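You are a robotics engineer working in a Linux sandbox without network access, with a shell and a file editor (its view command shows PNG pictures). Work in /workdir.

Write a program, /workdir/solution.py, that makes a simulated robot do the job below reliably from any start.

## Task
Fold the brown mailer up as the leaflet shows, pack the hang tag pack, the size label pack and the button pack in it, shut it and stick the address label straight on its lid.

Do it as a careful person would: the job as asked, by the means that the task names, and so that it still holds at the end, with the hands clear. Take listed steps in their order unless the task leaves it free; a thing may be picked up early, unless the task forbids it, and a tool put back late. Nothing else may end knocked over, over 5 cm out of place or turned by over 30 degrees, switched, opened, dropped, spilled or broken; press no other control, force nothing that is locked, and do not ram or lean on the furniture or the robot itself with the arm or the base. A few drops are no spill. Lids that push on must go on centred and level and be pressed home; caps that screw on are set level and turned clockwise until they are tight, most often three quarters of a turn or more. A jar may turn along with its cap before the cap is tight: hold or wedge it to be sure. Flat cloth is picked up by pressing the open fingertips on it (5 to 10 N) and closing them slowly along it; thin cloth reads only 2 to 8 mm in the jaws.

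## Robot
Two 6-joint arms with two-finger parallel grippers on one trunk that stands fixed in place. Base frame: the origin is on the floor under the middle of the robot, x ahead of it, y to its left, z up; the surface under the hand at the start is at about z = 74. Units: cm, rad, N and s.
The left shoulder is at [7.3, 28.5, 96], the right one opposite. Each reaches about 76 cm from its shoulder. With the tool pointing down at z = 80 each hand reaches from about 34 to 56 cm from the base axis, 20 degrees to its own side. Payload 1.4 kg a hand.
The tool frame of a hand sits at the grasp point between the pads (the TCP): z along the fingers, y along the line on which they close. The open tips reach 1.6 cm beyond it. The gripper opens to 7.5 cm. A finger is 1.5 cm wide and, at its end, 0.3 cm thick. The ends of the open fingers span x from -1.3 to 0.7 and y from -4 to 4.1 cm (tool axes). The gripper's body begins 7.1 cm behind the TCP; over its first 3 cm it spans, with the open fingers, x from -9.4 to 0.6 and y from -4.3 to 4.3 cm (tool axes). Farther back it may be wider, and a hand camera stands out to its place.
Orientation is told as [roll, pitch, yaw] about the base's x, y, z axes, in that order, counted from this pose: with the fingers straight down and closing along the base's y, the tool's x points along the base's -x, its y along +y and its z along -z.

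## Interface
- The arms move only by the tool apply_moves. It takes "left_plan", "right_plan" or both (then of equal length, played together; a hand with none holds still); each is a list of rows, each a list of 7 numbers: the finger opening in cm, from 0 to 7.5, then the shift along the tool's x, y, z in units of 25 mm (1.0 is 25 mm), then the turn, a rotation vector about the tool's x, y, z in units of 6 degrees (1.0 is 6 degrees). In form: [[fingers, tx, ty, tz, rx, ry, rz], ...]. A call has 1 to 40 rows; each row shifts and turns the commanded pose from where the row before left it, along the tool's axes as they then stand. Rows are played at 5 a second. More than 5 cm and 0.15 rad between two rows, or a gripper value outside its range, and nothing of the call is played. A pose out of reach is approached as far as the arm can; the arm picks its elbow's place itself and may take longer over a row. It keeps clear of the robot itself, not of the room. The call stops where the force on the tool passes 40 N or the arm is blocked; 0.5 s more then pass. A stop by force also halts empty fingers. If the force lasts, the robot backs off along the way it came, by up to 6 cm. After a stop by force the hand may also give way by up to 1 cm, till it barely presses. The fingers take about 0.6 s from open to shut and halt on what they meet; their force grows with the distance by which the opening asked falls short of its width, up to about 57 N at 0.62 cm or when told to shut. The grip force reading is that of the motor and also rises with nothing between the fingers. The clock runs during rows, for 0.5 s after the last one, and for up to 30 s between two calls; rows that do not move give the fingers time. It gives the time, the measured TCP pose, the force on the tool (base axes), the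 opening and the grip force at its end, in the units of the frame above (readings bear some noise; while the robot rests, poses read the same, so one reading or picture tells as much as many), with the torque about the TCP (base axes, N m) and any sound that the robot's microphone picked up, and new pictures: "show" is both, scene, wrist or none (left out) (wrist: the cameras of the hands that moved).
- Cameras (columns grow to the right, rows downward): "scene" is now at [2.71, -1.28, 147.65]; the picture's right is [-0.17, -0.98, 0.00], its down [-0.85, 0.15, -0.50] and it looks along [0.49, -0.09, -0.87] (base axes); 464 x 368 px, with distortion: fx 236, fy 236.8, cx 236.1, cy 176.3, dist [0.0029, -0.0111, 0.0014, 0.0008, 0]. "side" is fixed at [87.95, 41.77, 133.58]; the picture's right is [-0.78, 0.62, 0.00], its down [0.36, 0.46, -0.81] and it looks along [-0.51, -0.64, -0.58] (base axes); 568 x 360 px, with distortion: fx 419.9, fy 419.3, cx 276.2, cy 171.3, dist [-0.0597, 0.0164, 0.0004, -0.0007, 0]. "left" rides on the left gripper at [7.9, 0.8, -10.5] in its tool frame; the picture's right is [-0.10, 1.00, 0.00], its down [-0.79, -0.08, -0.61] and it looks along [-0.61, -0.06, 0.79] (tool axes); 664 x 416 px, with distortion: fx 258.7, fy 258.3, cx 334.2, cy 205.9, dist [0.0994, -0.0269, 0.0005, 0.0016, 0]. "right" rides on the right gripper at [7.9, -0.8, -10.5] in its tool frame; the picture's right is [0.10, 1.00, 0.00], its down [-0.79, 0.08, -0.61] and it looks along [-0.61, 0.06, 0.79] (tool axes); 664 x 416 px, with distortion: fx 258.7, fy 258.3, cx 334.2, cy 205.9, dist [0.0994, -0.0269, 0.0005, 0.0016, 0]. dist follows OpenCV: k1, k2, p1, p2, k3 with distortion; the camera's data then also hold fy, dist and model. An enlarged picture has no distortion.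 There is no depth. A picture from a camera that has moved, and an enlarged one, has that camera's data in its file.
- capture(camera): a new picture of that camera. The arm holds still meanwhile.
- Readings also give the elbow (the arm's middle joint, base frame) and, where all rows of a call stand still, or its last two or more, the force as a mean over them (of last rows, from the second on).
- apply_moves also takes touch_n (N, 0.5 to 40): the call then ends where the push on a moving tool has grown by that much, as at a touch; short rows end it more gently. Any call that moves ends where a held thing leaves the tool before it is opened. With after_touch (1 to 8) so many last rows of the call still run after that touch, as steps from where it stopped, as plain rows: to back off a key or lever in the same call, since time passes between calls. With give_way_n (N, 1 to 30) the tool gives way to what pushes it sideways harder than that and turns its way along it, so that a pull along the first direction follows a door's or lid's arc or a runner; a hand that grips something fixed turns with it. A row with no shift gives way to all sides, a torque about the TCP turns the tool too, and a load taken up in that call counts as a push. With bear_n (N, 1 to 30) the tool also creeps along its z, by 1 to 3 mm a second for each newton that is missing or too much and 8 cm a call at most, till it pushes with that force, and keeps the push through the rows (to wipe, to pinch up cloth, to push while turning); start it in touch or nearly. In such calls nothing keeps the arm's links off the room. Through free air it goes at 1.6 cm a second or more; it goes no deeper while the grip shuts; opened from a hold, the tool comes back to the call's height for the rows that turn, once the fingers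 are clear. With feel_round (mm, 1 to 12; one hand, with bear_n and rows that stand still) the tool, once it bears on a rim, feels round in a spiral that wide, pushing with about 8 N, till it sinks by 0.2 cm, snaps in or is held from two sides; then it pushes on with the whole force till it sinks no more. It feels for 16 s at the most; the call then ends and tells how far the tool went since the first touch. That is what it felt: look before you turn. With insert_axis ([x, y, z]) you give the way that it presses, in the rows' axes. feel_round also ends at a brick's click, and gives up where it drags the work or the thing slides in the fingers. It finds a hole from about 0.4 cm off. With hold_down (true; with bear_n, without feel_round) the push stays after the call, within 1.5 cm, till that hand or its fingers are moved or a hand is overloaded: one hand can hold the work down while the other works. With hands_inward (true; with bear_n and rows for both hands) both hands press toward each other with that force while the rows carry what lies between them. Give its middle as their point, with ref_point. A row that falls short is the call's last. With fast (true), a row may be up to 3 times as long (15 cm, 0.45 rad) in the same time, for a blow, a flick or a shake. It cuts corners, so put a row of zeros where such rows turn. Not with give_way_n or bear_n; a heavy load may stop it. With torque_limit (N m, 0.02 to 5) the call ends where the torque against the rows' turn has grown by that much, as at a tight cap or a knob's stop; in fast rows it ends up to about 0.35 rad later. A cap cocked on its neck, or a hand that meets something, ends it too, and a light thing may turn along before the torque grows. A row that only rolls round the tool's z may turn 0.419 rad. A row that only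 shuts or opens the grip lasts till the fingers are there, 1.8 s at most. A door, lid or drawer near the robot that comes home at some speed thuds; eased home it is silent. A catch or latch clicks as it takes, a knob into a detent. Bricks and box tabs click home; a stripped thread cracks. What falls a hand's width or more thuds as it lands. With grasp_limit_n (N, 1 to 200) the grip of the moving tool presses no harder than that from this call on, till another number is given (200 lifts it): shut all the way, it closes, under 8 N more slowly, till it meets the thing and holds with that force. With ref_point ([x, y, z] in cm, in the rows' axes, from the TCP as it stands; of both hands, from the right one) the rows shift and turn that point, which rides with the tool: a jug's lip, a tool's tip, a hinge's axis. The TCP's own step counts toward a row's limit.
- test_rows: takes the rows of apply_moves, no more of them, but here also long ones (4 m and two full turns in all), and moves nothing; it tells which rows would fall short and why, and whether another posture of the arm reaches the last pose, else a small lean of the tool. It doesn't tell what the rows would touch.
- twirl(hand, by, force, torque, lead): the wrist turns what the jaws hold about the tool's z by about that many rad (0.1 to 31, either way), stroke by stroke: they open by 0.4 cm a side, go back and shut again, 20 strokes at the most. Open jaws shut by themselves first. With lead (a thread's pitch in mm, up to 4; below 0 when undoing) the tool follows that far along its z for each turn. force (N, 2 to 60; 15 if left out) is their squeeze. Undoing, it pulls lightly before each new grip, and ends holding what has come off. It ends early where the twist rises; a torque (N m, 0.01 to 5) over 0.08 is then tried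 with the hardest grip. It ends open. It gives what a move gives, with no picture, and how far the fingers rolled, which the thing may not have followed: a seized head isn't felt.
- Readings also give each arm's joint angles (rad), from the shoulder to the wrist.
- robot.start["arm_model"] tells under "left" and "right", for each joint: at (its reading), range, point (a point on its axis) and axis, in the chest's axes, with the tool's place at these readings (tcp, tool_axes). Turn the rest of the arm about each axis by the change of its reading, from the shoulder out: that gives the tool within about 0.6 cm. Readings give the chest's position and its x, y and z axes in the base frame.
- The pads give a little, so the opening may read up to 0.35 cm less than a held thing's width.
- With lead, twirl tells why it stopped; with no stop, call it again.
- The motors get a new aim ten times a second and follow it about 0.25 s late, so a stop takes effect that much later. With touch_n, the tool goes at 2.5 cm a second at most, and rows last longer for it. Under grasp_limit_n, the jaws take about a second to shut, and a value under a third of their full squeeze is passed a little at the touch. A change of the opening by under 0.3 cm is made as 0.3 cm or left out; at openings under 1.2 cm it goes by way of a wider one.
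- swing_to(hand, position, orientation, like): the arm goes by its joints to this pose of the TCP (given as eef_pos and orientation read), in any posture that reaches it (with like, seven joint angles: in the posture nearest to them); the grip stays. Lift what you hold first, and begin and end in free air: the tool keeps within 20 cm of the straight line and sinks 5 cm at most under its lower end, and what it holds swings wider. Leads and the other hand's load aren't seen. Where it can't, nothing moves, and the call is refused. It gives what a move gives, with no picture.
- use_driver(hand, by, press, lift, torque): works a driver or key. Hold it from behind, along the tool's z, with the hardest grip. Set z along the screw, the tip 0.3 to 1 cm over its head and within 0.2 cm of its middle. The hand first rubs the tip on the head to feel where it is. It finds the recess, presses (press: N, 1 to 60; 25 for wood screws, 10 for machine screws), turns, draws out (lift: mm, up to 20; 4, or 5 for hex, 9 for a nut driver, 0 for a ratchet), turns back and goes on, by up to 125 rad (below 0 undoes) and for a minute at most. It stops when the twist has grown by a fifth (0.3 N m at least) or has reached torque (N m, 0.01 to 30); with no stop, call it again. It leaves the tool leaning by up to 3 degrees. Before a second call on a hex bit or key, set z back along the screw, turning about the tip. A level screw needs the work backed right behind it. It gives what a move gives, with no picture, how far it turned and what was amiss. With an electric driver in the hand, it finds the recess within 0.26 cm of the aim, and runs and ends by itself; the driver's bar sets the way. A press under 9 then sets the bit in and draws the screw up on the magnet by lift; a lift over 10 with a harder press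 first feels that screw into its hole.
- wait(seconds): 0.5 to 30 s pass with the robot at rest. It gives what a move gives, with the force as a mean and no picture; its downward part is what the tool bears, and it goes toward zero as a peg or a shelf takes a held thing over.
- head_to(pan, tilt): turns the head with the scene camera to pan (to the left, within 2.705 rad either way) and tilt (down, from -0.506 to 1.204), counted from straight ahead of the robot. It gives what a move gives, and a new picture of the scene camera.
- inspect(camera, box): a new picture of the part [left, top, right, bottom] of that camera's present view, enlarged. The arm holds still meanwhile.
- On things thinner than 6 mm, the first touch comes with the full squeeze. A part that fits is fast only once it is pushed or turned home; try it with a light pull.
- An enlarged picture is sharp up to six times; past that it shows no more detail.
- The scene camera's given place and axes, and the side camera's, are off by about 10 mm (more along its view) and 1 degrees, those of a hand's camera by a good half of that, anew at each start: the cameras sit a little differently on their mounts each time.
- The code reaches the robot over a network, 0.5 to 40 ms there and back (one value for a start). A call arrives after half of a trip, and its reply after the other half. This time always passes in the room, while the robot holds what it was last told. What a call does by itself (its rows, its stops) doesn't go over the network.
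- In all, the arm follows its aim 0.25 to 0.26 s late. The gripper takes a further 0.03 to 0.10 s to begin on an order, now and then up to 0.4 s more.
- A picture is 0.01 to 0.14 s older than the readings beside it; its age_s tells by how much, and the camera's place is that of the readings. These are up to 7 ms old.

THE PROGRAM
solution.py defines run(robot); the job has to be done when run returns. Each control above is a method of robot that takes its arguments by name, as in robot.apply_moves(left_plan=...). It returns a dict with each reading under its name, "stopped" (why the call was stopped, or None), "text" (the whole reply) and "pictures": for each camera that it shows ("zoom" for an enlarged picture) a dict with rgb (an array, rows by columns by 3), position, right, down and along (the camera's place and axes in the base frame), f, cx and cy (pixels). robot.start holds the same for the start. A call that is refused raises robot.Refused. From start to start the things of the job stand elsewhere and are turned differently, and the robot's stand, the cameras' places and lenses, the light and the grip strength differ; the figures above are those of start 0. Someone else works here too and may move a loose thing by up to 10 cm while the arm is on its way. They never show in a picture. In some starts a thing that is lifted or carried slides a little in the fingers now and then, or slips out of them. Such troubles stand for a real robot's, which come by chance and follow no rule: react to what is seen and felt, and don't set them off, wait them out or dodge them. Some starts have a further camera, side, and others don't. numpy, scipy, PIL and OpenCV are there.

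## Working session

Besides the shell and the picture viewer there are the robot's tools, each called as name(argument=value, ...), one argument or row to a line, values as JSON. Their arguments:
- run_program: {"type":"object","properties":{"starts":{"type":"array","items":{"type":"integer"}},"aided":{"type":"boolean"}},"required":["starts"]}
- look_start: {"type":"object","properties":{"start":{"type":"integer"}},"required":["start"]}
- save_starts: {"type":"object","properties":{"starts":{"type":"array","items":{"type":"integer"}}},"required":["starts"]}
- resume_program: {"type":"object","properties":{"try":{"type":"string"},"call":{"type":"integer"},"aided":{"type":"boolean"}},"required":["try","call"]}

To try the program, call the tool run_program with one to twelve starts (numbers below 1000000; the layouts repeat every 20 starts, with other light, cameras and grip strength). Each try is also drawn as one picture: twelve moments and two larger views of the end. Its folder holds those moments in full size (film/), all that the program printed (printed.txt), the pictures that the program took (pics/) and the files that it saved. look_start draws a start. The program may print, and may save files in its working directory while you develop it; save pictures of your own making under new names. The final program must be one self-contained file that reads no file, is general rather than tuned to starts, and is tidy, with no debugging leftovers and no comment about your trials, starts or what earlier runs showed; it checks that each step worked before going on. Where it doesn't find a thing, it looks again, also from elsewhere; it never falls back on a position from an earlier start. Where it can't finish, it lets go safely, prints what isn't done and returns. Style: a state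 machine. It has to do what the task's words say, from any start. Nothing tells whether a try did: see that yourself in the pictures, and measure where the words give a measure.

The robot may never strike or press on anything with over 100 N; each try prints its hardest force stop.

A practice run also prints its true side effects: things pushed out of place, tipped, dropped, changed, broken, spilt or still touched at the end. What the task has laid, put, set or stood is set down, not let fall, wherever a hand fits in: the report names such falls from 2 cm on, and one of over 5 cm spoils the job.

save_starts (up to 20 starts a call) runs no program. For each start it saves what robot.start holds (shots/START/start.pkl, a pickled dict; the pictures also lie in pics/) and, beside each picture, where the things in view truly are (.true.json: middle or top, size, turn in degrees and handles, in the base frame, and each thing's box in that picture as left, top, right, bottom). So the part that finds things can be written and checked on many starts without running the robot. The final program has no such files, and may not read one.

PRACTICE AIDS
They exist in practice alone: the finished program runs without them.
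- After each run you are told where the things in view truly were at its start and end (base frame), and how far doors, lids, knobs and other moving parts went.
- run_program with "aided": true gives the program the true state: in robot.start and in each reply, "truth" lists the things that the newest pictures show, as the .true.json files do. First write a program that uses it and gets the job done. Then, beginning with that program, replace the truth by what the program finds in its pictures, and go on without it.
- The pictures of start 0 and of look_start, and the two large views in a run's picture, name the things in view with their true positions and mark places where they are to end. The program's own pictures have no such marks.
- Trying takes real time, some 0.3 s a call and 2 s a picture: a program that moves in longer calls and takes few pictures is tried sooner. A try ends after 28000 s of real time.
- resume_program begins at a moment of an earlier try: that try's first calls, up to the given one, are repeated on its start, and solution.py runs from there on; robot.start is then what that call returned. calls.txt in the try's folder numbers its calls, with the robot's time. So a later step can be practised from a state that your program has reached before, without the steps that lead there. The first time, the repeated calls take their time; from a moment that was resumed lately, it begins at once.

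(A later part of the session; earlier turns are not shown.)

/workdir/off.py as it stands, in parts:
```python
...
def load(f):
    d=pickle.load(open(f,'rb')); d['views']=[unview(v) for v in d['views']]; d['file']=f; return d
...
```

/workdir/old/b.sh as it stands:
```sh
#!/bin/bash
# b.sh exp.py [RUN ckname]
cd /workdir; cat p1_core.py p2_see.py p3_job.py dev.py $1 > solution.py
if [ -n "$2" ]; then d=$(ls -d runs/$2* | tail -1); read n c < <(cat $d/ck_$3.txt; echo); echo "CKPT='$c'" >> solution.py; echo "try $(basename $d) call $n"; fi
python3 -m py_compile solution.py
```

```bash
cd /workdir && sed -n 1,300p p5_job.py
```

```text
# ---------------------------------------------------------------- moving things

# Places on the blank for the left and the right fingertip to slide it by.
DRAG_SPOTS = [((0, 13), (0, -13)), ((16, 0), (-9, 0)), ((-9, 0), (16, 0)), ((0, -13), (0, 13))]
LABEL_PLACE = vec(0, -2.1, LID_TOP)      # as the leaflet shows it from above
LABEL_DROOP = 5                          # by how much the label hangs more steeply than the fingers that hold it


def pack_stop(centre, camera, lean, g, up=0.0):
    """The right hand across a pack, leaning about the line on which its fingers close."""
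    c, s = cos_sin(lean)
    R = yawed(camera - 180) @ ahead(lean) @ down(180)
    return Stop(centre + yawed(camera) @ vec(lean / 25, 0, 0.7 * c + 0.65 * abs(s) - 0.5 + up) - 0.9 * R[:, 2], R, g)


def stack_place(level):
    """The middle of a pack in the box, with so many under it."""
    return vec(0.6, 0, CARD + (level + 0.5) * 1.7)


class Packer(Folder):
    """Slides the mailer about, and handles the packs and the label."""

    # ---- the mailer

    def way_to_place(self):
        """The blank's poses on its way to the work place, clear of what stays where it is."""
        start, goal = vec(*self.centre[:2], wrap(self.yaw)), self.work_place()
        fixed = np.vstack([self.feeder_points(), self.leaflet, np.linspace((10, self.wall, 0), (80, self.wall, 0), 70)])

        def through(*poses):
            return np.vstack([start] + [np.linspace(a, b, int(np.abs((b - a) / (1.5, 1.5, 4)).max()) + 2)[1:] for a, b in zip((start,) + poses, poses)])

        turning_places = [goal[:2] + (dx, dy) for dx in (0, 3, 6) for dy in (-4, 0, 4)]
        ways = [through(goal)] + [through(vec(*p, start[2]), vec(*p, 0), goal) for p in turning_places]
        return min(ways, key=lambda way: sum(0.1 + max(0, 1.4 - blank_gap(pose, fixed)) ** 2 for pose in way))

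    def slide_blank(self, way):
        """Slides the blank along the first part of its way under two pressed fingertips."""
        hands, obstacles = self.hands, self.obstacles()
        way = way[np.abs(way[:, 2] - way[0, 2]) < 36]
        spots = max(DRAG_SPOTS, key=lambda pair: (yawed(way[[0, -1], 2].mean())[:2, :2] @ np.subtract(*pair))[1])
        plans = {}
        for h, spot in zip(SIDE, spots):
            options = []
            for lean in (0, 15, -12, 30):
                for shift in (0, 3.5, -3.5):
                    point = vec(*spot, CARD) + shift * (vec(1, 0, 0) if spot[0] == 0 else vec(0, 1, 0))
                    R = ahead(lean) @ down(180)
                    stops = [Stop(vec(x, y, TABLE) + yawed(yaw) @ point - R @ CORNER, R, 0, FREE, CORNER) for x, y, yaw in way]
                    options.append((min(1.5, self.room_at(h, stops[::3] + stops[-1:], obstacles)), stops))
            plans[h] = max(options, key=lambda option: option[0])[1]
        for h, (first, *_) in plans.items():
            self.travel(h, first._replace(p=first.p + 4 * UP))
        hands.move(**{h: landing(stops[0]._replace(push=-9 * UP)) for h, stops in plans.items()})
        offsets = {h: hands.pose(h)[0] - stops[0].p for h, stops in plans.items()}

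        def sliding(h):
            stops = plans[h]
            headings = [unit(b.p - a.p + 1e-9) for a, b in zip(stops, stops[1:])]
            return [stop._replace(p=stop.p + offsets[h], push=6 * (0.8 * heading - UP)) for stop, heading in zip(stops, headings[:1] + headings)]

        hands.move(step=1, **{h: sliding(h) for h in SIDE})
        ends = {h: sliding(h)[-1] for h in SIDE}
        hands.move(**{h: [end._replace(p=end.p + (end.p - hands.pose(h)[0]) * (1, 1, 0))] * 2 for h, end in ends.items()})
        hands.move(**{h: [Stop(hands.pose(h)[0] + up * UP, ends[h].R) for up in (0, 5)] for h in SIDE})
        self.centre, self.yaw = vec(*way[-1, :2], TABLE), way[-1, 2]

    def carry_box(self):
        """Takes the box by its finished side walls and slides it to the work place."""
        hands = self.hands
        for h in SIDE:
            self.pinch_wall(h, 0)
        holds = {h: (self.local(hands.goal(h)[0]), yawed(-self.yaw) @ hands.goal(h)[1]) for h in SIDE}
        *place, self.yaw = self.work_place()
        self.centre = vec(*place, TABLE)
        hands.move(step=1, turn=3, **{h: [self.at(p, R, 0, FREE)] * 2 for h, (p, R) in holds.items()})
        for h in SIDE:
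            self.let_go(h)

    # ---- the packs

    def grasp(self, name, centre, yaw, leans=(0, 10, -12, 20, 30, -25, 40, 50), skews=(0, 18, -18)):
        """The camera side and the least lean with which the right hand can take a pack there."""
        obstacles = self.obstacles(but=name)
        for lean, skew, camera in product(leans, skews, (yaw, yaw + 180)):
            g = PACKS[name].size[1] + (3 if skew else 2)
            if self.room_at("right", [pack_stop(centre, camera + skew, lean, g, up) for up in (0, 6)], obstacles, True) > 0.3:
                return camera + skew, lean

    @staticmethod
    def in_way(name, place, way, spare=0.0):
        """Whether a pack would be touched by the sliding blank, or be too near it at the end for the fingers."""
        points = block(*place, PACKS[name].size, 1.5)
        return blank_gap(way[-1], points) < 2.4 + spare or any(blank_gap(pose, points) < 1 + spare for pose in way)

    def free_spot(self, name, lean, way):
        """A place beside the blank's way where a pack can be put down with this lean and taken again upright."""
        size, others, (_, _, z) = PACKS[name].size, cKDTree(self.pack_points(but=name)), self.packs[name][0]
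        spots = [(vec(x, y, z), yaw) for x in np.arange(max(25, self.table_front + 5.5), 57, 1.0)
                 for y in np.arange(max(-40, self.wall + 6), -18, 1.0) for yaw in (180, 225, 135, 270)]
        corners = vec((28, -34), (54, -34), (54, -22))
        for place in sorted(spots, key=lambda spot: np.linalg.norm(spot[0][:2] - corners, axis=1).min() + 3 * (spot[1] != 180)):
            room = block(*place, size + (0, 3, 0), 1.5)
            if room[:, 1].min() < self.wall + 1 or others.query(room)[0].min() < 1 or self.in_way(name, place, way, 0.8):
                continue
            if (put := self.grasp(name, *place, [lean], [0])) and self.grasp(name, *place, (0, 10)):
                return place[0], put[0]

    def take_pack(self, name, camera, lean):
        """Looks again from above the pack, and lifts it if it is still there."""
        hands, (centre, yaw) = self.hands, self.packs[name]
        g = PACKS[name].size[1] + (3 if abs(wrap(camera - yaw, 180)) > 5 else 2)
        self.travel("right", pack_stop(centre, camera, lean, g, 6))
        seen = fit_pack(self.hand_view("right"), name, centre, yaw)
        if seen is None or np.linalg.norm(seen[0] - centre) > 2:
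            raise Trouble(f"the {name} is not where it was")
        centre, camera = seen[0], camera + wrap(seen[1] - yaw, 180)
        self.move("right", [pack_stop(centre, camera, lean, g, up) for up in (2.5, 0)])
        hands.rest("right", 0, rows=3, options=dict(grasp_limit_n=15))
        self.held["right"] = name, pack_stop(centre, camera, lean, 0)
        del self.packs[name]
        self.check_held(name)
        self.move("right", pack_stop(centre, camera, lean, 0, 4))
        self.check_held(name)

    def check_held(self, name):
        if abs(self.hands.width("right") - PACKS[name].size[1]) > 0.7:
            del self.held["right"]
            raise Trouble(f"the {name} is not in the fingers")

    def put_pack(self, name, stop_at):
        """Sets the held pack down; stop_at gives the hand's stop at a height over its place."""
        hands = self.hands
        self.move("right", [stop_at(1.5), stop_at(0.5), stop_at(0), stop_at(0)._replace(push=-3 * UP)])
        self.check_held(name)
        del self.held["right"]
        hands.rest("right", PACKS[name].size[1] + 0.8, options=dict(grasp_limit_n=200))
        self.move("right", [stop_at(0.3)._replace(g=None), stop_at(3)._replace(g=None)])

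    def put_pack_back(self):
        """Sets the held pack down where it was taken."""
        name, stop = self.held["right"]
        self.check_held(name)
        self.travel("right", stop._replace(p=stop.p + 4 * UP), load=3.5)
        self.put_pack(name, lambda up: stop._replace(p=stop.p + up * UP))

    def shift_pack(self, name, way):
        """Brings a pack towards where it is out of the way and easy to reach; false if there is no such place."""
        found = self.grasp(name, *self.packs[name])
        spot = found and self.free_spot(name, found[1], way)
        if not spot:
            return not self.grasp(name, *self.packs[name], (0, 10, -12, 20)) and self.draw_pack_in(name)
        if np.linalg.norm(spot[0] - self.packs[name][0]) < 1.2 and abs(wrap(spot[1] - found[0], 180)) < 10:
            return False
        self.take_pack(name, *found)
        self.travel("right", pack_stop(*spot, found[1], 0, 4), load=3.5)
        self.put_pack(name, lambda up: pack_stop(*spot, found[1], 0, up))
        self.packs[name] = spot
        return True

    def draw_pack_in(self, name):
        """Hooks the fingertips behind a pack that cannot be grasped and draws it into the open; false if there is no room."""
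        (centre, yaw), obstacles, options = self.packs[name], self.obstacles(but=name), []
        off = centre - vec(42, -26, 0)
        for turn, lean, camera in product((0, 30, -30, 70, -70), (45, 25, 60, 0), (180, 270, 90, 0)):
            axes = yawed(np.degrees(np.arctan2(off[1], off[0])) + turn)
            behind = ((block(centre, yaw, PACKS[name].size) - centre) @ axes[:, 0]).max() + 1.5 + lean / 50
            R, g = axes @ ahead(lean) @ down(camera), 0 if camera % 180 else 3
            stops = [Stop(vec(*centre[:2], TABLE + up) + (behind - back) * axes[:, 0] - R @ TIP, R, g)
                     for back, up in ((1, 6), (0, 2.5), (0, 1), (5, 1), (9.5, 1), (8.5, 1.3), (9.5, 6))]
            swept = np.vstack([block(centre - back * axes[:, 0], yaw, PACKS[name].size, 1.5) for back in (3, 7)])
            room = min(self.room_at("right", stops[::2], obstacles), obstacles.query(swept)[0].min(), swept[:, 1].min() - self.wall)
            options.append((min(room, 1) - abs(turn) / 100 - 0.2 * (g == 0), stops))
        room, stops = max(options, key=lambda option: option[0])
        if room > -1:
            self.travel("right", stops[0])
            self.move("right", stops[1:], step=1.2)
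        return room > -1

    def pack(self, name, camera, lean, level):
        """Lays a pack in the middle of the box, on top of those that are there."""
        def over(up, u=0.0, v=0.0, forward=9):
            stop = pack_stop(stack_place(level) + (u, v, 0.2 + up), 270, lean, 0)
            return self.at(stop.p + 0.9 * stop.R[:, 2], ahead(forward) @ stop.R, 0, vec(0, 0, 0.9))

        high = 8.5 - 1.7 * level
        self.take_pack(name, camera, lean)
        self.travel("right", over(high, -1.6, -19, 15), load=3.5)
        self.check_held(name)
        self.move("right", over(high, -0.9, 0, 15))
        self.put_pack(name, over)
        self.move("right", [over(*x)._replace(g=None) for x in ((high, -1.1, 0, 15), (high + 1, -3.6, -6, 15))])

    def in_box(self, view, name, level):
        """Whether a pack is seen lying on top of the others, clear of where the lid's flaps go."""
        place = self.world(stack_place(level))
        for shift, turn in product(((0, 0, 0), (0, 2.5, 0), (0, -2.5, 0), (2, 0, 0), (-2, 0, 0)), (90, 60, 120)):
            if found := fit_pack(view, name, place + shift, self.yaw + turn):
                return (abs(self.local(block(*found, PACKS[name].size))) < (5.9, 8.2, LID_TOP)).all()
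        return False

    # ---- the label

    def take_label(self):
        """Pinches the label's free end and peels it off the feeder."""
        def pinching(along, up, g, lean):
            centre, heading = self.label
            R = yawed(heading) @ ahead(lean) @ down(90)
            return Stop(centre + yawed(heading) @ vec(along - 2.8, 0, up) - R @ TIP, R, g)

        lean = next((a for a in (60, 55, 50) if all(self.hands.reaches("left", pinching(-4, up, 0, a)) for up in (0, 6))), 45)
        self.travel("left", pinching(-3, 7, 2.6, lean - 15))
        seen = fit_label(self.hand_view("left"), *self.label)
        if seen is None or np.linalg.norm(seen[0] - self.label[0]) > 2:
            raise Trouble("the label is not where it was")
        self.label = seen
        self.move("left", [pinching(*x, 2.6, lean) for x in ((-4, 3), (-4, 0.6), (-2.5, 0.2), (0, 0.2), (0, 0.2))])
        self.move("left", [pinching(0, 0.4, 1.3, lean)] + [pinching(0, 0.7, 0, lean)] * 3)
        self.held["left"] = "label", pinching(0, 0.7, 0, lean)
        self.move("left", [pinching(*x, 0, lean) for x in ((0, 1.5), (0.3, 3), (0.3, 4.5), (-1, 7))], step=1)

    def stick_label(self):
        """Lays the held label on the lid, far end first; the right hand holds it down while the left one lets go."""
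        def laying(u, up, g=0.0):
            return self.at(LABEL_PLACE + (u, 0, up) + shift, turn @ ahead(lean) @ down(90), g)

        def sloping(angle, up=0.0):
            c, s = cos_sin(angle)
            return laying(4.05 - 6.8 * c, 6.8 * s + up)

        shift, turn = np.zeros(3), np.eye(3)
        for lean in (60, 57, 54, 51, 48):
            if self.hands.leeway("left", laying(-5.8, 2)) > 0.5:
                break
        slope = 90 - lean + LABEL_DROOP
        hanging = ahead(-slope)
        self.travel("left", sloping(slope, 2.6), load=6)
        axes = yawed(self.yaw) @ hanging
        expected = self.world(self.where("left")) + 2.8 * axes[:, 0]
        seen = fit_hanging_label(self.close_up(self.overview(), block(expected, 0, (12, 12, 6))), expected, axes)
        if seen is None:
            self.find_label()
            del self.held["left"]
            raise Trouble("the label is still on the feeder")
        across, twist = seen
        turn = hanging @ yawed(-twist) @ hanging.T
        shift = 2.8 * hanging[:, 0] - turn @ hanging @ vec(2.8, across, 0)
        self.move("left", [sloping(slope, 0.5)] * 2 + [sloping(angle) for angle in np.linspace(slope - 3, 7, 4)], step=1)
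        holding = [self.at(LABEL_PLACE + (1.5, v, up), tool("right", 5, 35, 90), 0, CORNER, -n * UP) for v, up, n in ((-3, 5, 0), (0, 1, 0), (0, 0, 0), (0, 0, 6))]
        self.travel("right", holding[0])
        self.move("right", holding[1:])
        del self.held["left"]
        self.move("left", [laying(-2.5, 1.1, 1.3)] * 3)
        self.move("left", [laying(*x, 1.3) for x in ((-3.5, 1.2), (-5, 1.4), (-5.8, 2), (-5.8, 6))], step=1)
        self.lift_off("right", 4)
        self.travel("left", LOOKOUT["left"])

    def rub_label(self):
        """Presses the label down all along its length."""
        def touching(u, up, n=0):
            return self.at(LABEL_PLACE + (u, 0, up), ahead(10) @ down(180), 3.6, CORNER, -n * UP)

        self.travel("right", touching(3, 4))
        self.move("right", [touching(u, *x) for u in (3.2, 1.6, 0, -1.6, -3.2) for x in ((1,), (0,), (0, 8), (0, 8), (0,), (1,))])
        self.lift_off("right", 5)

    def label_on_lid(self, view):
        """The label's distance from its place on the lid and its turn, if it is seen there."""
        place = self.world(LABEL_PLACE)
        for shift in ((0, 0, 0), (0, 2, 0), (0, -2, 0), (2, 0, 0), (-2, 0, 0)):
            if found := fit_label(view, place + shift, self.yaw):
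                return np.linalg.norm((found[0] - place)[:2]), wrap(found[1] - self.yaw)


# ---------------------------------------------------------------- the job

class State(Enum):
    SURVEY = "finding the things"
    CALIBRATE = "calibrating the hands"
    PLACE = "putting the blank in its place"
    INNER_WALLS = "creasing the inner walls"
    BACK_EARS = "folding the back ears"
    FRONT_WALL = "raising the front wall"
    FRONT_EARS = "folding the front ears"
    OUTER_WALLS = "creasing the outer walls"
    SIDE_WALLS = "locking the side walls"
    PACKS = "packing the packs"
    WINGS = "folding the lid's wings"
    LID = "shutting the lid"
    LABEL = "sticking the label on"
    RUB = "pressing the label down"
    DONE = "done"


class GiveUp(Exception):
    """A step has been tried too often."""
```

```bash
cd /workdir && sed -n 300,540p p5_job.py; cat x.py; cat b.sh
```

```text
class Job(Packer):
    """The state machine. A state's method checks what was last seen, acts once if need be, and returns the next state."""
    BOTH = ("right", "left")

    def __init__(self, robot):
        super().__init__(robot)
        self.state, self.tries, self.calibrated, self.packed = State.SURVEY, Counter(), set(), []

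    def run(self):
        try:
            while self.state is not State.DONE:
                try:
                    self.state = getattr(self, "do_" + self.state.name.lower())()
                except (Trouble, self.robot.Refused) as trouble:
                    print(f"While {self.state.value}: {trouble}")
                    self.recover()
        except GiveUp as reason:
            states = list(State)
            print(f"Gave up {reason}. Not done:", "; ".join(state.value for state in states[states.index(self.state):-1]))
        self.free_hands()

    def may_try(self, what, times):
        self.tries[what] += 1
        return self.tries[what] <= times

    def insist(self, what, times):
        if not self.may_try(what, times):
            raise GiveUp(what)

    def free_hands(self):
        """Takes both hands off the work, the one that held it down last. A held pack is set down, and a held label kept."""
        hands = self.hands
        for h in (hands.moved_last, OTHER[hands.moved_last]):
            try:
                if h == "right" and h in self.held:
                    self.lift_off(h, 3)
                    self.put_pack_back()
                if h in self.held:
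                    self.travel(h, LOOKOUT[h]._replace(g=0), load=6)
                    continue
                if hands.pose(h)[0][2] < TABLE + 16 or hands.opening[h] < 7.5:
                    self.let_go(h, 6)
                self.travel(h, LOOKOUT[h])
            except (Trouble, self.robot.Refused) as trouble:
                print(f"While freeing the {h} hand: {trouble}")

    def recover(self):
        """Frees the hands and looks at everything afresh."""
        while True:
            self.insist("recovering", 15)
            self.free_hands()
            try:
                if len(self.calibrated) == 2:
                    self.look(*self.loose_creases())
                    self.find_packs([name for name in PACKS if name not in self.packed])
                return
            except (Trouble, self.robot.Refused) as trouble:
                print(f"While looking again: {trouble}")

    def moved_to_place(self, slack):
        """Takes one step towards having the blank at the work place with no pack in the way, if that is needed."""
        way = self.way_to_place()
        if blocking := [name for name, place in self.packs.items() if self.in_way(name, place, way)]:
            self.insist("moving packs out of the way", 12)
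            if not any(self.shift_pack(name, way) for name in sorted(self.packs, key=lambda name: name not in blocking)):
                raise Trouble(f"there is no free place for the {blocking[0]}")
            self.find_packs(PACKS)
        elif self.off_place() > slack and self.may_try(f"sliding the blank while {self.state.value}", 10):
            self.slide_blank(way)
            self.look()
        else:
            return False
        return True

    # ---- the states

    def do_survey(self):
        self.insist("looking for the things", 3)
        self.centre = vec(35, 0, TABLE)
        self.park()
        if self.find_blank(with_head=True) < 0.6:
            raise Trouble("the flat mailer is not clearly seen")
        self.find_bounds()
        return State.CALIBRATE

    def do_calibrate(self):
        for h in self.BOTH:
            if h not in self.calibrated:
                self.insist("calibrating the hands", 6)
                centre, yaw, share = self.centre, self.yaw, self.calibrate_hand(h)
                self.find_blank()
                if share > 0.7 and np.linalg.norm(self.centre - centre) < 0.3 and abs(wrap(self.yaw - yaw)) < 1:
                    self.calibrated.add(h)
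                return State.CALIBRATE
        self.find_label()
        self.find_packs(PACKS)
        return State.PLACE

    def do_place(self):
        return State.PLACE if self.moved_to_place(1) else State.INNER_WALLS

    def do_inner_walls(self):
        if self.moved_to_place(2.5):
            return State.INNER_WALLS
        for h in self.BOTH:
            if self.folds[h + " top"] + self.folds[h + " inner"] < 29:
                self.insist(f"creasing the {h} inner wall", 7)
                self.crease_inner_wall(h)
                self.look(h + " inner")
                return State.INNER_WALLS
        return State.BACK_EARS

    def do_back_ears(self):
        if self.moved_to_place(2.5):
            return State.BACK_EARS
        for side in self.BOTH:
            name = side + " back ear"
            if self.folds[name] < 82 and self.may_try(name, 8):
                self.fold_back_ear(side)
                self.look(name)
                return State.BACK_EARS
        return State.FRONT_WALL

    def do_front_wall(self):
        if self.moved_to_place(2.5):
            return State.FRONT_WALL
        if self.folds["front"] < 58:
            self.insist("raising the front wall", 9)
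            self.raise_front()
        elif self.folds["front"] < 76 and self.may_try("setting the front wall", 3):
            self.set_front()
        else:
            return State.FRONT_EARS
        self.look("front")
        return State.FRONT_WALL

    def do_front_ears(self):
        for h in self.BOTH:
            name = h + " front ear"
            if self.folds[name] < 78:
                self.insist("folding the " + name, 4)
                self.fold_front_ear(h)
                self.look(name)
                return State.FRONT_EARS
        return State.FRONT_EARS if self.moved_to_place(2) else State.OUTER_WALLS

    def do_outer_walls(self):
        for h in self.BOTH:
            if self.folds[h + " outer"] < 30:
                self.insist(f"creasing the {h} outer wall", 4)
                self.crease_outer_wall(h)
                self.look(h + " outer", h + " inner")
                return State.OUTER_WALLS
        return State.SIDE_WALLS

    def do_side_walls(self):
        for h in self.BOTH:
            if not self.locked(h):
                self.insist(f"locking the {h} wall", 4)
                if self.locked(OTHER[h]):
                    self.pinch_wall(OTHER[h])
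                else:
                    self.hold_back_up()
                self.roll_wall(h)
                self.let_go(OTHER[h])
                self.look(h + " outer", h + " top", h + " inner", "back")
                return State.SIDE_WALLS
        return State.PACKS

    def do_packs(self):
        if self.off_place() > 2.5 and self.may_try("moving the box", 3):
            self.carry_box()
            self.look()
            return State.PACKS
        waiting = [name for name in PACKS if name not in self.packed]
        if not waiting:
            return State.WINGS
        name, level = waiting[0], len(self.packed)
        self.insist("packing the " + name, 6)
        self.find_packs(waiting)
        if name in self.packs and np.linalg.norm(self.local(self.packs[name][0])[:2]) > 9:
            found = self.grasp(name, *self.packs[name], (0, 10, -12, 20))
            if not found:
                self.shift_pack(name, self.way_to_place()[-1:])
                return State.PACKS
            self.pack(name, *found, level)
        if self.in_box(self.look(), name, level):
            self.packed.append(name)
            self.packs.pop(name, None)
        return State.PACKS

    def do_wings(self):
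        least = min(self.folds[h + " wing"] for h in SIDE)
        if least < 45:
            self.insist("creasing the wings", 3)
            self.crease_wings()
        elif least < 84 and self.may_try("flattening the wings", 3):
            self.flatten_wings()
        else:
            return State.LID
        self.look("left wing", "right wing", "lid")
        return State.WINGS

    def do_lid(self):
        if self.folds["lid"] > 86:
            return State.LABEL
        if self.off_place() > 3.5 and self.may_try("moving the box", 5):
            self.carry_box()
        elif self.folds["tuck"] < 22:
            self.insist("creasing the tuck flap", 3)
            self.crease_tuck()
        else:
            self.insist("shutting the lid", 4)
            self.shut_lid()
        self.look("lid", "tuck")
        return State.LID

    def do_label(self):
        self.insist("sticking the label on", 4)
        if "left" not in self.held:
            if self.tries["sticking the label on"] > 1 and self.label_on_lid(self.look()):
                return State.RUB
            self.find_label()
            self.take_label()
        self.stick_label()
        return State.RUB

    def do_rub(self):
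        self.insist("pressing the label down", 3)
        self.rub_label()
        seen = self.label_on_lid(self.look("lid"))
        if seen is None:
            raise Trouble("the label is not seen on the lid")
        print(f"The label lies {seen[0]:.1f} cm from its place, turned by {seen[1]:.0f} degrees; the lid is at {self.folds['lid']:.0f} degrees.")
        return State.DONE if self.folds["lid"] > 86 else State.RUB


def run(robot):
    Job(robot).run()
TESTROWS = 0
class X(Checked):
    def see(s, tag, h, pic=False):
        s.tr(tag, [h + ' outer', h + ' top', h + ' inner', 'front'], h, cams=('left', 'side'), hs=(h,))
        p, R = s.hands.pose(h); B = yawed(s.yaw); g = s.hands.width(h)
        0 and log('        tips', *[s.local(p + R @ vec(0.3, k * g / 2, 1.6)).round(1) for k in (1, -1)], 'palm', s.where(h, PALM).round(1), 'holder', s.where(OTHER[h]).round(1))
        if 0: s.zoom('scene', (0, 8.5 * SIDE[h], 4), 9)
    def do_side_walls(self):
        self.hold_back_up(); self.holder = 'left'; self.look('back')
        self.roll_wall('right'); self.look('right outer', 'right inner')
        raise GiveUp('exp')
    def roll_wall(self, h):
        hands, s, forward, radius = self.hands, SIDE[h], ahead(46) @ down(180), 4.3
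        outer0, top0, inner0 = (self.folds[f"{h} {name}"] for name in ("outer", "top", "inner"))

        def rolling(outer, top, inner, off=0.0, load=1):
            outer, top, inner = max(outer, outer0), max(top, top0), max(inner, inner0)
            folds = {h + " outer": outer, h + " top": top, h + " inner": inner}
            (Q, t), (P, c) = self.frame(h + " inner", folds), self.frame(h + " outer", folds)
            lead = Q @ vec(2.7, s * (15.81 + radius), 0) + t
            across = lead - (P @ vec(2.7, s * 11.4, -0.1) + c)
            lean = np.clip(np.degrees(np.arctan2(across[2], -s * across[1])), 0, np.interp(outer, [45, 85], [38, 54]))
            g = max(min(5, np.linalg.norm(across)), across @ P[:, 2] / cos_sin(lean + outer - 90)[0], 1.3)
            closing = np.clip((top + inner - 125) / 30, 0, 1)
            push = load * ((1 - closing) * moment(0.24, inner, inner0 - 3) / radius * Q[:, 2] + (outer > 85) * vec(0.3, -1.5 * s, -2 * closing))
            0 and log('     plan', outer, top, inner, 'lead', lead.round(2), 'lean %.0f g %.2f' % (lean, g), push.round(1))
            return self.at(lead - off * Q[:, 2], leftward(-s * lean) @ forward, g, vec(0.3, -s * g / 2, 1.6), push)

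        def astride(z, g, force=0, u=2.7):
            return self.at((u, s * 8.45, z), forward, g, TIP, -force * UP)._replace(part=PALM)

        clear = rolling(0, 0, 0, off=2, load=0)
        self.travel(h, clear._replace(p=clear.p + yawed(self.yaw) @ vec(-3, 2 * s, 6)))
        self.move(h, [clear._replace(p=clear.p + yawed(self.yaw) @ vec(-2, 1.5 * s, 1)), clear, rolling(0, 0, 0, load=0)])
        self.move(h, [rolling(*x) for x in ((55, 3, inner0 + 3), (70, 6, inner0 + 10), (85, 8, 60), (88, 10, 74), (89, 12, 88))])
        self.move(h, [rolling(*x) for x in ((89, 12, 104), (89, 12, 118), (89, 18, 126), (90, 32, 125), (90, 48, 124))])
        self.see('r172', h, 1)
        self.move(h, [astride(2.2, 1.3, 6), astride(1.9, 1.3, 12), astride(1.9, 1.3, 12)])
        self.see('a', h, 1)
        self.folds.update({h + " outer": 90, h + " top": 85, h + " inner": 95})
        self.seat_tabs(h)
        p, R = hands.pose(h)
        self.move(h, [Stop(p, R, 1.3, -3 * UP, PALM), astride(2.7, 1.3)], options=dict(grasp_limit_n=200))
        self.move(h, [astride(2.7, 3)] * 2 + [astride(10, 3, u=-4.3)])
    def seat_tabs(self, h):
        hands = self.hands
        def press(force, g, limit):
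            self.move(h, [Stop(*hands.pose(h), g, -force * UP, PALM)] * 3, options=dict(grasp_limit_n=limit))
            self.see(f'p{force},{g},{limit}', h)
        hands.clicks = 0
        for step in ((20, 1.3, 200), (26, 1.3, 200), (30, 1.3, 200), (34, 1.3, 200), (15, 1.3, 200), (15, 0, 25), (15, 1.3, 200), (24, 1.3, 200), (30, 1.3, 200), (34, 1.3, 200), (38, 1.3, 200), (42, 1.3, 200), (46, 1.3, 200)):
            if hands.clicks < 2: press(*step)
    def free_hands(s): pass
    def recover(s): raise GiveUp('trouble')
def run(robot): checked_run(robot, X)
#!/bin/bash
# b.sh exp.py [RUN call]...
cd /workdir; cat p1_core.py p2_see.py p2b_track.py p3_bench.py p4_fold.py p5_job.py dev.py aid.py $1 > solution.py; shift
echo "CKPT=[]" >> solution.py
while [ -n "$1" ]; do d=$(ls -d runs/$1* | tail -1); read n st c < <(grep "^$2 " $d/ck.txt | tail -1); echo "CKPT+=['$c']" >> solution.py; echo "try $(basename $d) call $n $st"; shift 2; done
python3 -m py_compile solution.py
```

```bash
cd /workdir && cat dev.py aid.py; cat lg2.py; cat t10.py
```

```text
# ---------------------------------------------------------------- DEV ONLY
import sys, pickle, base64, zlib, time, traceback
np.set_printoptions(precision=2, suppress=True, linewidth=200)
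LOG = open('log.txt', 'w', buffering=1)
def log(*a): LOG.write(' '.join(map(str, a)) + '\n')
def short(n): return ''.join(w[0] for w in n.split()) if ' ' in n else n
def keyof(n): return n.replace('brown mailer ', '').replace(' wall top', ' top').replace(' wall', '').replace(' flap', '').replace('lid wing', 'wing')
def packed_view(v): return dict(png=cv2.imencode('.png', v.rgb)[1], p=v.p, R=v.R, focal=v.focal, middle=v.middle, lens=v.lens, white=v.white)
class Counting:
    def __init__(s, r): s._r = r; s.n = 0; s.start = r.start; s.Refused = r.Refused; s.truth = {}; s.t = 0
    def __getattr__(s, k):
        f = getattr(s._r, k)
        def g(**kw):
            if k == 'apply_moves' and globals().get('TESTROWS', 1):
                P = {a: b for a, b in kw.items() if a.endswith('_plan')}
                if max(np.abs(np.array(b)[:, 1:]).max() for b in P.values()) > 0.02:
                    t = s._r.test_rows(**P)['text']; s.n += 1
                    if 'short' in t: log('   SHORT', s.n, sys._getframe(3).f_code.co_name, sys._getframe(4).f_code.co_name, re.sub(r'row (\d+)(, \d+)*', r'r\1', t).replace('\n', ' ')[:150])
            s.n += 1; r = f(**kw); s.t = r.get('time_s', s.t)
            if r.get('stopped'): log('   STOP', s.n, r['stopped'][:260])
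            if r.get('pictures'): s.truth.update({t['name']: t for t in r.get('truth', [])})
            for l in r.get('text', '').split('\n'):
                if any(w in l.lower() for w in ('sound', 'heard', 'click', 'thud', 'microph')): log('   SOUND', s.n, l[:90])
            return r
        return g
class Dev(Job):
    def __init__(s, robot):
        ck = globals().get('CKPT'); robot = Counting(robot); s.gauge = None; s.saved = 0
        if not ck or robot.start['time_s'] < 1: Job.__init__(s, robot); return
        d = min((pickle.loads(zlib.decompress(base64.b64decode(c))) for c in ck), key=lambda d: abs(d['hands']['last']['time_s'] - robot.start['time_s']) + abs(vec(*d['hands']['last']['right_eef_pos']) - robot.start['right_eef_pos']).sum())
        s.holder = None; s.__dict__.update(d['job']); s.robot = robot; robot.n = d['n']; s.state = State[s.state]; s.held = {h: (n, Stop(*x)) for h, (n, x) in s.held.items()}
        log('RESUME', d['n'], d['hands']['last']['time_s'], robot.start['time_s'])
        s.hands = object.__new__(Hands); s.hands.__dict__.update(d['hands']); s.hands.robot = robot; s.hands.arm = {}
        for h in SIDE: a = s.hands.arm[h] = object.__new__(Arm); a.__dict__.update(d['arm'][h])
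    def ck(s):
        H = {k: v for k, v in s.hands.__dict__.items() if k not in ('robot', 'arm')}; H['last'] = {k: v for k, v in H['last'].items() if k not in ('pictures', 'truth')}
        J = {k: v for k, v in s.__dict__.items() if k not in ('robot', 'hands')}; J['state'] = s.state.name; J['held'] = {h: (n, tuple(x)) for h, (n, x) in s.held.items()}
        d = dict(job=J, hands=H, arm={h: a.__dict__ for h, a in s.hands.arm.items()}, n=s.robot.n)
        open('ck.txt', 'a').write(f"{s.robot.n} {s.state.name} " + base64.b64encode(zlib.compress(pickle.dumps(d))).decode() + '\n')
    def save(s, tag, views, **more):
        s.saved += 1
        pickle.dump(dict(tag=tag, n=s.robot.n, views=[packed_view(v) for v in views], truth=dict(s.robot.truth), gauge=s.gauge, **more), open(f'd{s.robot.n:04d}_{tag}.pkl', 'wb'))
    def st(s, tag, *hs, part=TIP):
        for h in hs or SIDE:
            p, R = s.hands.pose(h); c, Rc = s.hands.goal(h); B = yawed(s.yaw)
            log('  ', s.robot.n, tag, h[0], 'tip', s.where(h, part), 'e', (p + R @ part - c - Rc @ part) @ B, 'er %.0f' % np.degrees(np.linalg.norm(rotvec(R @ Rc.T))), 'f', (s.hands.force(h) @ B).round(1), 'read', (vec(*s.hands.last[h + '_contact_force']) @ B).round(0), 'g', s.hands.width(h))
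    def zoom(s, cam='side', p=(0, 0, 5), rad=14):
        if cam not in s.robot.start['pictures'] and cam == 'side' and not globals().get('CKPT'): cam = 'scene'
        v = View(s.robot.capture(camera=cam)['pictures'][cam], vec(0, 0)); P = s.world(p); x, y = v.pixels(P); r = v.focal[0] * rad / np.linalg.norm(P - v.p); rx = r * v.size[0] / v.size[1]
        s.robot.inspect(camera=cam, box=[int(max(0, x - rx)), int(max(0, y - r)), int(min(v.size[0], x + rx)), int(min(v.size[1], y + r))])
    def set_gauge(s):
        t = s.robot.truth['brown mailer']; s.gauge = vec(*t['centre'][:2], 74), s.centre.copy(), wrap(s.yaw - t['yaw'] - 90)
    def gauged(s, p, yaw):
        t0, c0, dy = s.gauge
        return c0 + yawed(dy) @ (vec(*p) - t0), wrap(yaw + 90 + dy)
BOUNDS={(36.6,-10.0):(24,75,-56),(36.6,4.3):(18,75,-46),(25.5,-2.3):(15,63,-44),(34.1,-11.2):(17,68,-48),(38.0,-3.7):(25.5,77,-44),(33.2,3.2):(19,70,-43),(42.5,4.9):(25,77,-44),(44.1,2.3):(26.5,81,-43),(39.3,2.0):(24,77,-44),(39.2,0.7):(21,74,-42),(38.8,2.1):(29.5,77,-44),(51.0,-2.3):(25,78,-43),(43.3,2.2):(20,74,-45),(26.7,4.0):(15,66,-44),(41.5,-3.3):(29.5,85,-44),(31.3,-1.1):(17,68,-45),(38.9,0.1):(24.5,70,-45),(25.3,1.1):(15,68,-44),(33.7,3.9):(21,71,-45),(34.7,-0.9):(21,71,-45)}
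def fmt(folds, keys=None): return ' '.join(f"{short(k)}={v:.0f}" for k, v in folds.items() if (abs(v) > 1.5 if keys is None else k in keys))
def logged(cls, names):
    for n in names:
        def w(s, *a, _f=getattr(cls, n), _n=n, **k):
            log(f'- {s.robot.n} {_n}', *[x for x in a if isinstance(x, (str, int, float))]); return _f(s, *a, **k)
        setattr(cls, n, w)
def stepped(cls):
    for st in list(State)[:-1]:
        def w(s, _f=getattr(cls, 'do_' + st.name.lower())):
            s.ck(); return _f(s)
        setattr(cls, 'do_' + st.name.lower(), w)
class Logged(Dev): pass
logged(Logged, 'fold_back_ear raise_front crease_inner_wall set_front fold_front_ear crease_outer_wall hold_back_up roll_wall crease_wings flatten_wings crease_tuck shut_lid slide_blank carry_box take_pack shift_pack draw_pack_in pack take_label stick_label rub_label recover pinch_wall'.split())
stepped(Logged)
def true_state(s):
    T = s.robot.truth; t = T.get('brown mailer')
    folds = {keyof(k): v['now'] for k, v in T.items() if 'now' in v and keyof(k) in PANELS}
    if t: c, y = s.gauged(t['centre'], t['yaw']); return vec(*c[:2], TABLE), y, folds, t['tilt']
    return None, None, folds, None
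class Aided(Logged):
    def find_bounds(s):
        s.save('over', [s.overview()], centre=s.centre, yaw=s.yaw); s.set_gauge(); s.robot.inspect(camera='scene', box=[150, 20, 330, 140])
        f, l, w = BOUNDS[min(BOUNDS, key=lambda k: np.linalg.norm(s.gauge[0][:2] - k))]; d = s.gauge[1] - s.gauge[0]
        s.table_front, s.wall, s.leaflet = f, w, np.linspace((l, -25, 0), (l, 25, 0), 40); log('gauge', s.gauge, 'bounds', f, l, w)
    def calibrate_hand(s, h):
        r = Job.calibrate_hand(s, h); log('cal', h, '%.2f' % r, np.degrees(s.hands.arm[h].errors[:6]).round(1)); return r
    def true_pack(s, n):
        t = s.robot.truth.get(n); return t and s.gauged(t['centre'], t['yaw'] - 90)
    def true_label(s):
        t = s.robot.truth.get('address label'); return t and s.gauged(t['centre'], t['yaw'])
    def find_packs(s, names):
        s.park(); s.robot.truth.clear(); o = s.overview(); first = not getattr(s, 'had_packs', 0); s.had_packs = 1
        if any(n not in s.robot.truth for n in names):
            s.travel('right', Stop(vec(27, -28, TABLE + 24), down(180), 7.5)); s.save('hsearch', [s.hand_view('right')])
        for n in names:
            s.packs.pop(n, None); p = s.true_pack(n); log('   pack', n, p)
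            if p:
                s.packs[n] = p
                if first: s.save('pack', [s.close_up(o, block(*p, (14, 14, 2)))], name=n)
    def find_label(s):
        s.park(); o = s.overview(); s.label = s.true_label(); log('   label', s.label)
        s.save('label', [s.close_up(o, block(*s.label, (14, 14, 2))), o])
    def look(s, *changed):
        s.robot.truth.clear(); before = s.centre, s.yaw, dict(s.folds)
        for h in SIDE: s.travel(h, LOOKOUT[h])
        frames = panel_frames(s.folds)
        points = [s.world(frames[name][0] @ vec(u, v, 0) + frames[name][1]) for name, (*_, outline) in PANELS.items() for u, v in outline]
        views = [s.close_up(s.overview(), points, 10)] + [s.hand_view(h) for h in SIDE]
        c, y, folds, tilt = true_state(s)
        if c is None or any(k not in folds for k in changed if k in PANELS and k != 'base'):
            try: s.robot.capture(camera='side'); c, y, folds, tilt = true_state(s)
            except s.robot.Refused: pass
        s.save('look', views, centre=before[0], yaw=before[1], folds=before[2], changed=changed, packs=dict(s.packs), packed=list(s.packed), label=s.label, state=s.state.name)
        if c is not None: s.centre, s.yaw = c, y
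        s.folds.update(folds)
        log(f'  LOOK {s.robot.n} t={s.robot.t:.0f}', c if c is None else c[:2].round(1), '%.0f' % s.yaw, f'TILT {tilt}' if tilt else '', '| pred', fmt(before[2], changed[:4]), '|', fmt(folds), '| hidden', ' '.join(short(k) for k in PANELS if k not in folds and k != 'base'))
def aided_run(robot, cls=None):
    s = (cls or Aided)(robot); G = globals()
    def fit_pack(view, n, c, y): s.save('hpack', [view], name=n, guess=(c, y)); return s.true_pack(n)
    def fit_label(view, c, y): s.save('hlabel', [view], guess=(c, y)); return s.true_label()
    def fit_hanging_label(view, expected, axes): s.save('hang', [view], expected=expected, axes=axes); log('   hang', expected, s.true_label()); return 0, 0, 0
    G.update(fit_pack=fit_pack, fit_label=fit_label, fit_hanging_label=fit_hanging_label, print=lambda *a: log('PRINT', *a))
    try: s.run()
    except Exception: log(traceback.format_exc())
    t = s.robot.truth.get('address label'); m = s.robot.truth.get('brown mailer')
    if t and m: log('label in box frame', (vec(*t['centre']) - vec(*m['centre'][:2], 74)) @ yawed(m['yaw'] + 90), wrap(t['yaw'] - m['yaw']), t['tilt'])
    log('END', s.state.name, s.robot.n, s.robot.t)
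def tr(s, tag, keys, h=None, cams=('side', 'scene'), hs=()):
    """log the truth of some creases, taking as few pictures as needed"""
    s.robot.truth.clear()
    for c in ([h] if h else []) + list(cams):
        try: s.robot.capture(camera=c)
        except s.robot.Refused: continue
        c_, y, folds, tilt = true_state(s)
        if all(k in folds for k in keys): break
    log('  TR', s.robot.n, tag, ' '.join(f"{short(k)}={folds[k]:.1f}" if k in folds else short(k) + '=?' for k in keys), '' if c_ is None else f'box {c_[:2].round(1)} {y:.0f} {tilt}',
        *[f"| {x[0]} g={s.hands.width(x):.2f} gf={s.hands.last[x + '_grasp_force']:.0f} tip={s.where(x).round(2)} f={(s.hands.force(x) @ yawed(s.yaw)).round(0)} read={(vec(*s.hands.last[x + '_contact_force']) @ yawed(s.yaw)).round(0)}" for x in hs or ([h] if h else [])])
    return folds
Dev.tr = tr
class Checked(Logged):
    def find_bounds(s):
        Job.find_bounds(s); s.set_gauge(); s.robot.inspect(camera='scene', box=[150, 20, 330, 140])
        log('gauge', s.gauge, 'bounds', s.table_front, s.wall, s.leaflet[:, 0].min(), BOUNDS[min(BOUNDS, key=lambda k: np.linalg.norm(s.gauge[0][:2] - k))])
    calibrate_hand = Aided.calibrate_hand; true_pack = Aided.true_pack; true_label = Aided.true_label
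    def find_packs(s, names):
        Job.find_packs(s, names); o = []
        for n in names:
            p, t = s.packs.get(n), s.true_pack(n)
            o.append(short(n) + (' MISSING' if p is None else f' {p[0][:2].round(0)} {p[1]:.0f}') + ('' if p is not None and t is not None and np.linalg.norm(p[0] - t[0]) < .6 else f' TRUE {t}'))
        log('   packs', *o)
    def find_label(s):
        Job.find_label(s); log('   label', s.label, s.true_label())
    def look(s, *changed):
        s.robot.truth.clear(); before = s.centre, s.yaw, dict(s.folds); G = globals(); real = G['track_mailer']; got = []
        def spy(views, guesses, ch): r = real(views, guesses, ch); got.append((views, guesses, r)); return r
        G['track_mailer'] = spy
        try: return Job.look(s, *changed)
        finally:
            G['track_mailer'] = real
            if got:
                s.save('look', got[0][0], centre=before[0], yaw=before[1], folds=before[2], guesses=got[0][1], changed=changed, packs=dict(s.packs), packed=list(s.packed), label=s.label, state=s.state.name)
                c, y, folds, tilt = true_state(s); bad = [f'{short(k)}={s.folds[k]:.0f}/{v:.0f}' for k, v in folds.items() if abs(s.folds[k] - v) > 6]
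                if c is not None and (np.linalg.norm(c - s.centre) > .45 or abs(wrap(y - s.yaw)) > 1.5): bad.append(f'{c[:2].round(1)} {y:.0f}')
                log(f'  LOOK {s.robot.n} t={s.robot.t:.0f}', s.centre[:2].round(1), '%.0f' % s.yaw, f'TILT {tilt}' if tilt else '', '| pred', fmt(before[2], changed[:4]), '|', fmt({**s.folds, **folds}), '| share', *['%.2f' % g[2][1] for g in got], *(['WRONG'] + bad if bad else []))
def checked_run(robot, cls=None):
    s = (cls or Checked)(robot); G = globals(); real = dict(G)
    def fit_hanging_label(view, expected, axes):
        s.save('hang', [view], expected=expected, axes=axes); r = real['fit_hanging_label'](view, expected, axes); log('   hang', r, expected, s.true_label()); return r
    G.update(fit_hanging_label=fit_hanging_label, print=lambda *a: log('PRINT', *a))
    try: s.run()
    except Exception: log(traceback.format_exc())
    t = s.robot.truth.get('address label'); m = s.robot.truth.get('brown mailer')
    if t and m: log('label in box frame', (vec(*t['centre']) - vec(*m['centre'][:2], 74)) @ yawed(m['yaw'] + 90), wrap(t['yaw'] - m['yaw']), t['tilt'])
    log('END', s.state.name, s.robot.n, s.robot.t)
import sys,subprocess,re
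# compact: collapse stroke series, drop repeats
out=subprocess.run(['python3','lg.py']+sys.argv[1:],capture_output=True,text=True).stdout.split('\n'); last=None; seen=set()
for l in out:
    m=re.match(r' (\d+) (crease_inner_wall \w+|fold_back_ear \w+|raise_front) => +(\[.*?\] \S+) .*?\((\w+)=\d+\)(.*)',l)
    if m:
        v=re.search(m[4]+r'=(-?\d+)',m[5]); t=(v[1] if v else '.')+(' '+m[5][m[5].index('WRONG'):] if 'WRONG' in m[5] else '')
        print((' '+t) if last==m[4] else f'{"" if last else chr(10)} | {m[1]} {m[4]} {m[3]}: {t}',end=''); last=m[4]; continue
    if l.startswith('====='): seen=set()
    k=re.sub(r'\d\.\d\d','',l)
    if k in seen or not l: continue
    seen.add(k); print('\n'+l.replace('; the commanded pose is now the measured one','').replace('stopped in ','')[:190],end=''); last=None
print()
from t9 import *
d=pickle.load(open('runs/016_start12/probe.pkl','rb')); st=start(12)
A={h:Arm(st['arm_model'][h],vec(*st['chest position'])) for h in SIDE}
seed={h:vec(*st[h+'_joint angles'])[Arm.JOINTS] for h in SIDE}
rows=[]
for (L,Rr,t) in d:
    m=re.findall(r'\(row (\d+): ([^;]*);',t)
    if m and not all('other arm' in x[1] for x in m): continue
    k=min([int(x[0]) for x in m]) if m else 22
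    if k<2: continue
    out=[]
    for kk in (k-1,k):
        S={};Q={}
        for h,(p,R) in (('left',L),('right',Rr)):
            q,miss=A[h].solve(p+vec(0,SIDE[h]*(21-min(kk,21)),0),R,seed[h]); S[h]=A[h].spheres(q,0); Q[h]=q
        D=np.linalg.norm(S['left'][0][:,None]-S['right'][0],axis=2)-S['left'][1][:,None]-S['right'][1]; i,j=np.unravel_index(D.argmin(),D.shape)
        out.append((D.min(),NAME[i],NAME[j]))
    rows.append((k,out,Q))
print(len(rows))
from collections import defaultdict
G=defaultdict(list)
for k,o,Q in rows:
    if k<22: G['-'.join(sorted(o[0][1:]))].append(o[0][0])
for n,v in sorted(G.items(),key=lambda x:-len(x[1])): print(n,len(v),np.percentile(v,[0,25,50,75,100]).round(1))
print('free',np.percentile([o[0][0] for k,o,Q in rows if k==22],[0,10,50]))
```

```bash
cd /workdir && cat t9.py; cat off.py; cat lg.py; python3 - <<'E'
import pickle
d=pickle.load(open('runs/016_start12/probe.pkl','rb'))
for x in d[:6]: print(x[2][:400]); print('--')
E
```

```text
from off import *
def job(run, call):
    d = ckpt(run, call); s = object.__new__(Job); s.__dict__.update(d['job']); s.hands = object.__new__(Hands); s.hands.__dict__.update(d['hands']); s.hands.arm = {}
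    for h in SIDE: a = s.hands.arm[h] = object.__new__(Arm); a.__dict__.update(d['arm'][h])
    return s
NAME = ['b1','b2','b3','b4','m1','m2','m3','m4','cam','stalk'] + ['f'] * 14 + ['motor', 'wrist', 'fa1', 'fa2', 'fa3', 'elbow']
def gap(s, stops, zero=True):
    S = {}
    for h, st in stops.items():
        a = s.hands.arm[h]; q, miss = a.solve(st.p, st.R, s.hands.want[h]); q = q + a.give_per_newton(q, st.part) @ st.push
        S[h] = a.spheres(q, st.g or 0, errors=0 * a.errors if zero else None)
    D = np.linalg.norm(S['left'][0][:, None] - S['right'][0], axis=2) - S['left'][1][:, None] - S['right'][1]
    i, j = np.unravel_index(D.argmin(), D.shape); return '%.1f %s-%s' % (D.min(), NAME[i], NAME[j])
if __name__ == '__main__':
  for n, c in ((100, 475), (102, 506), (111, 578), (114, 461), (107, 624), (113, 552), (117, 669)):
    s = job(f'104_start{n}', c); s.centre, s.yaw = vec(39.8, -4.3, 74), -3
    o = []
    for hl in (43, 55):
      L = s.at((2.9, 8.3, 2.9), leftward(2.5) @ ahead(hl) @ down(180), 0, TIP, -8 * UP)
      for f in (0, 30):
        R = s.at((2.7, -8.45, 1.9), ahead(46) @ down(180), 1.3, TIP, -f * UP)._replace(part=PALM)
        o.append(gap(s, dict(left=L, right=R)))
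    print(n, o)
import pickle,glob,sys,time,json
for f in ('p1_core','p2_see','p2b_track','p3_bench','p4_fold','p5_job'): exec(compile(open(f'/workdir/{f}.py').read(),f+'.py','exec'))
np.set_printoptions(precision=2,suppress=True,linewidth=200)
def start(n): return pickle.load(open(f'/workdir/shots/{n}/start.pkl','rb'))
def unview(d):
    v=View(dict(rgb=cv2.imdecode(d['png'],1),position=d['p'],right=d['R'][:,0],down=d['R'][:,1],along=d['R'][:,2],f=d['focal'][0],fy=d['focal'][1],cx=d['middle'][0],cy=d['middle'][1],dist=d['lens']),d['white']); return v
def load(f):
    d=pickle.load(open(f,'rb')); d['views']=[unview(v) for v in d['views']]; d['file']=f; return d
def gauged(g,p,yaw):
    t0,c0,dy=g; return c0+yawed(dy)@(vec(*p)-t0),wrap(yaw+90+dy)
def montage(ims,cols,W,out='/workdir/v/m.png',aspect=.66):
    L=[]
    for i in ims:
        H=int(W*aspect); k=min(W/i.shape[1],H/i.shape[0]); i=cv2.resize(i,None,fx=k,fy=k,interpolation=cv2.INTER_AREA if k<1 else cv2.INTER_CUBIC)
        o=np.zeros((H,W,3),np.uint8); o[:i.shape[0],:i.shape[1]]=i[:H,:W]; L.append(o)
    L+=[L[0]*0]*(-len(L)%cols); cv2.imwrite(out,np.vstack([np.hstack(L[r:r+cols]) for r in range(0,len(L),cols)])[...,::-1])
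import zlib,base64
def ckpt(run,call=None):
    L=[l.split() for l in open(sorted(glob.glob(f'/workdir/runs/{run}*'))[-1]+'/ck.txt')]
    l=[x for x in L if call is None or int(x[0])<=call][-1]; return pickle.loads(zlib.decompress(base64.b64decode(l[2])))
import sys,glob,re
# lg.py run [from to]  -> compact log
for d in sorted(glob.glob(f'/workdir/runs/{sys.argv[1]}*')):
    print('=====',d.split('/')[-1]); lo,hi=(int(sys.argv[2]),int(sys.argv[3])) if len(sys.argv)>3 else (0,1e9); last={}; n=0; cur=''
    for l in open(d+'/log.txt'):
        l=re.sub(r'np\.float64|array','',l.rstrip()); l=re.sub(r' +',' ',l)
        m=re.match(r'(?:-| LOOK| STOP| SOUND| SHORT) (\d+)',l); n=int(m[1]) if m else n
        if l.startswith(' LOOK'):
            a,b,c,h=l.split('|'); f=dict(x.split('=') for x in c.split()); ch=' '.join(f'{k}={v}' for k,v in f.items() if abs(int(v)-int(last.get(k,0)))>1 or k+'=' in b); last.update(f)
            hid=[]; sh=h.split()[1:]; ch+=' '+' '.join(sh) if len(sh)>1 or float(sh[0])<.85 else ''
            l=re.sub(r' LOOK \d+ t=\d+','',a)+('('+b[6:].strip()+') ' if b[6:].strip() else '')+ch+(' hid '+' '.join(hid) if hid else '')
            if lo<=n<=hi: print(cur,'=>',l)
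            cur=''; continue
        if not lo<=n<=hi or (l.startswith(' packs') and 'TRUE' not in l and 'MISS' not in l) or l.startswith(' label ('): continue
        if l.startswith('- '): cur+=l[1:]; continue
        if cur: print(cur); cur=''
        print(l[:230])
left hand would fall short: row 21 (row 21: the arm would meet the other arm; short by 0.8 cm and 0.0 rad; another posture of the arm reaches the last pose)
--
left hand would fall short: row 14, 15, 16 (row 14: the arm would meet the other arm; short by 0.9 cm and 0.0 rad; another posture of the arm reaches the last pose)
right hand would fall short: row 15, 16 (row 15: the arm would meet the other arm; short by 1.0 cm and 0.0 rad; another posture of the arm reaches the last pose)
--
every row is in reach
--
every row is in reach
--
left hand would fall short: row 14, 15 (row 14: the arm would meet the other arm; short by 0.8 cm and 0.0 rad; another posture of the arm reaches the last pose)
right hand would fall short: row 15 (row 15: the arm would meet the other arm; short by 0.9 cm and 0.0 rad; another posture of the arm reaches the last pose)
--
every row is in reach
--
```

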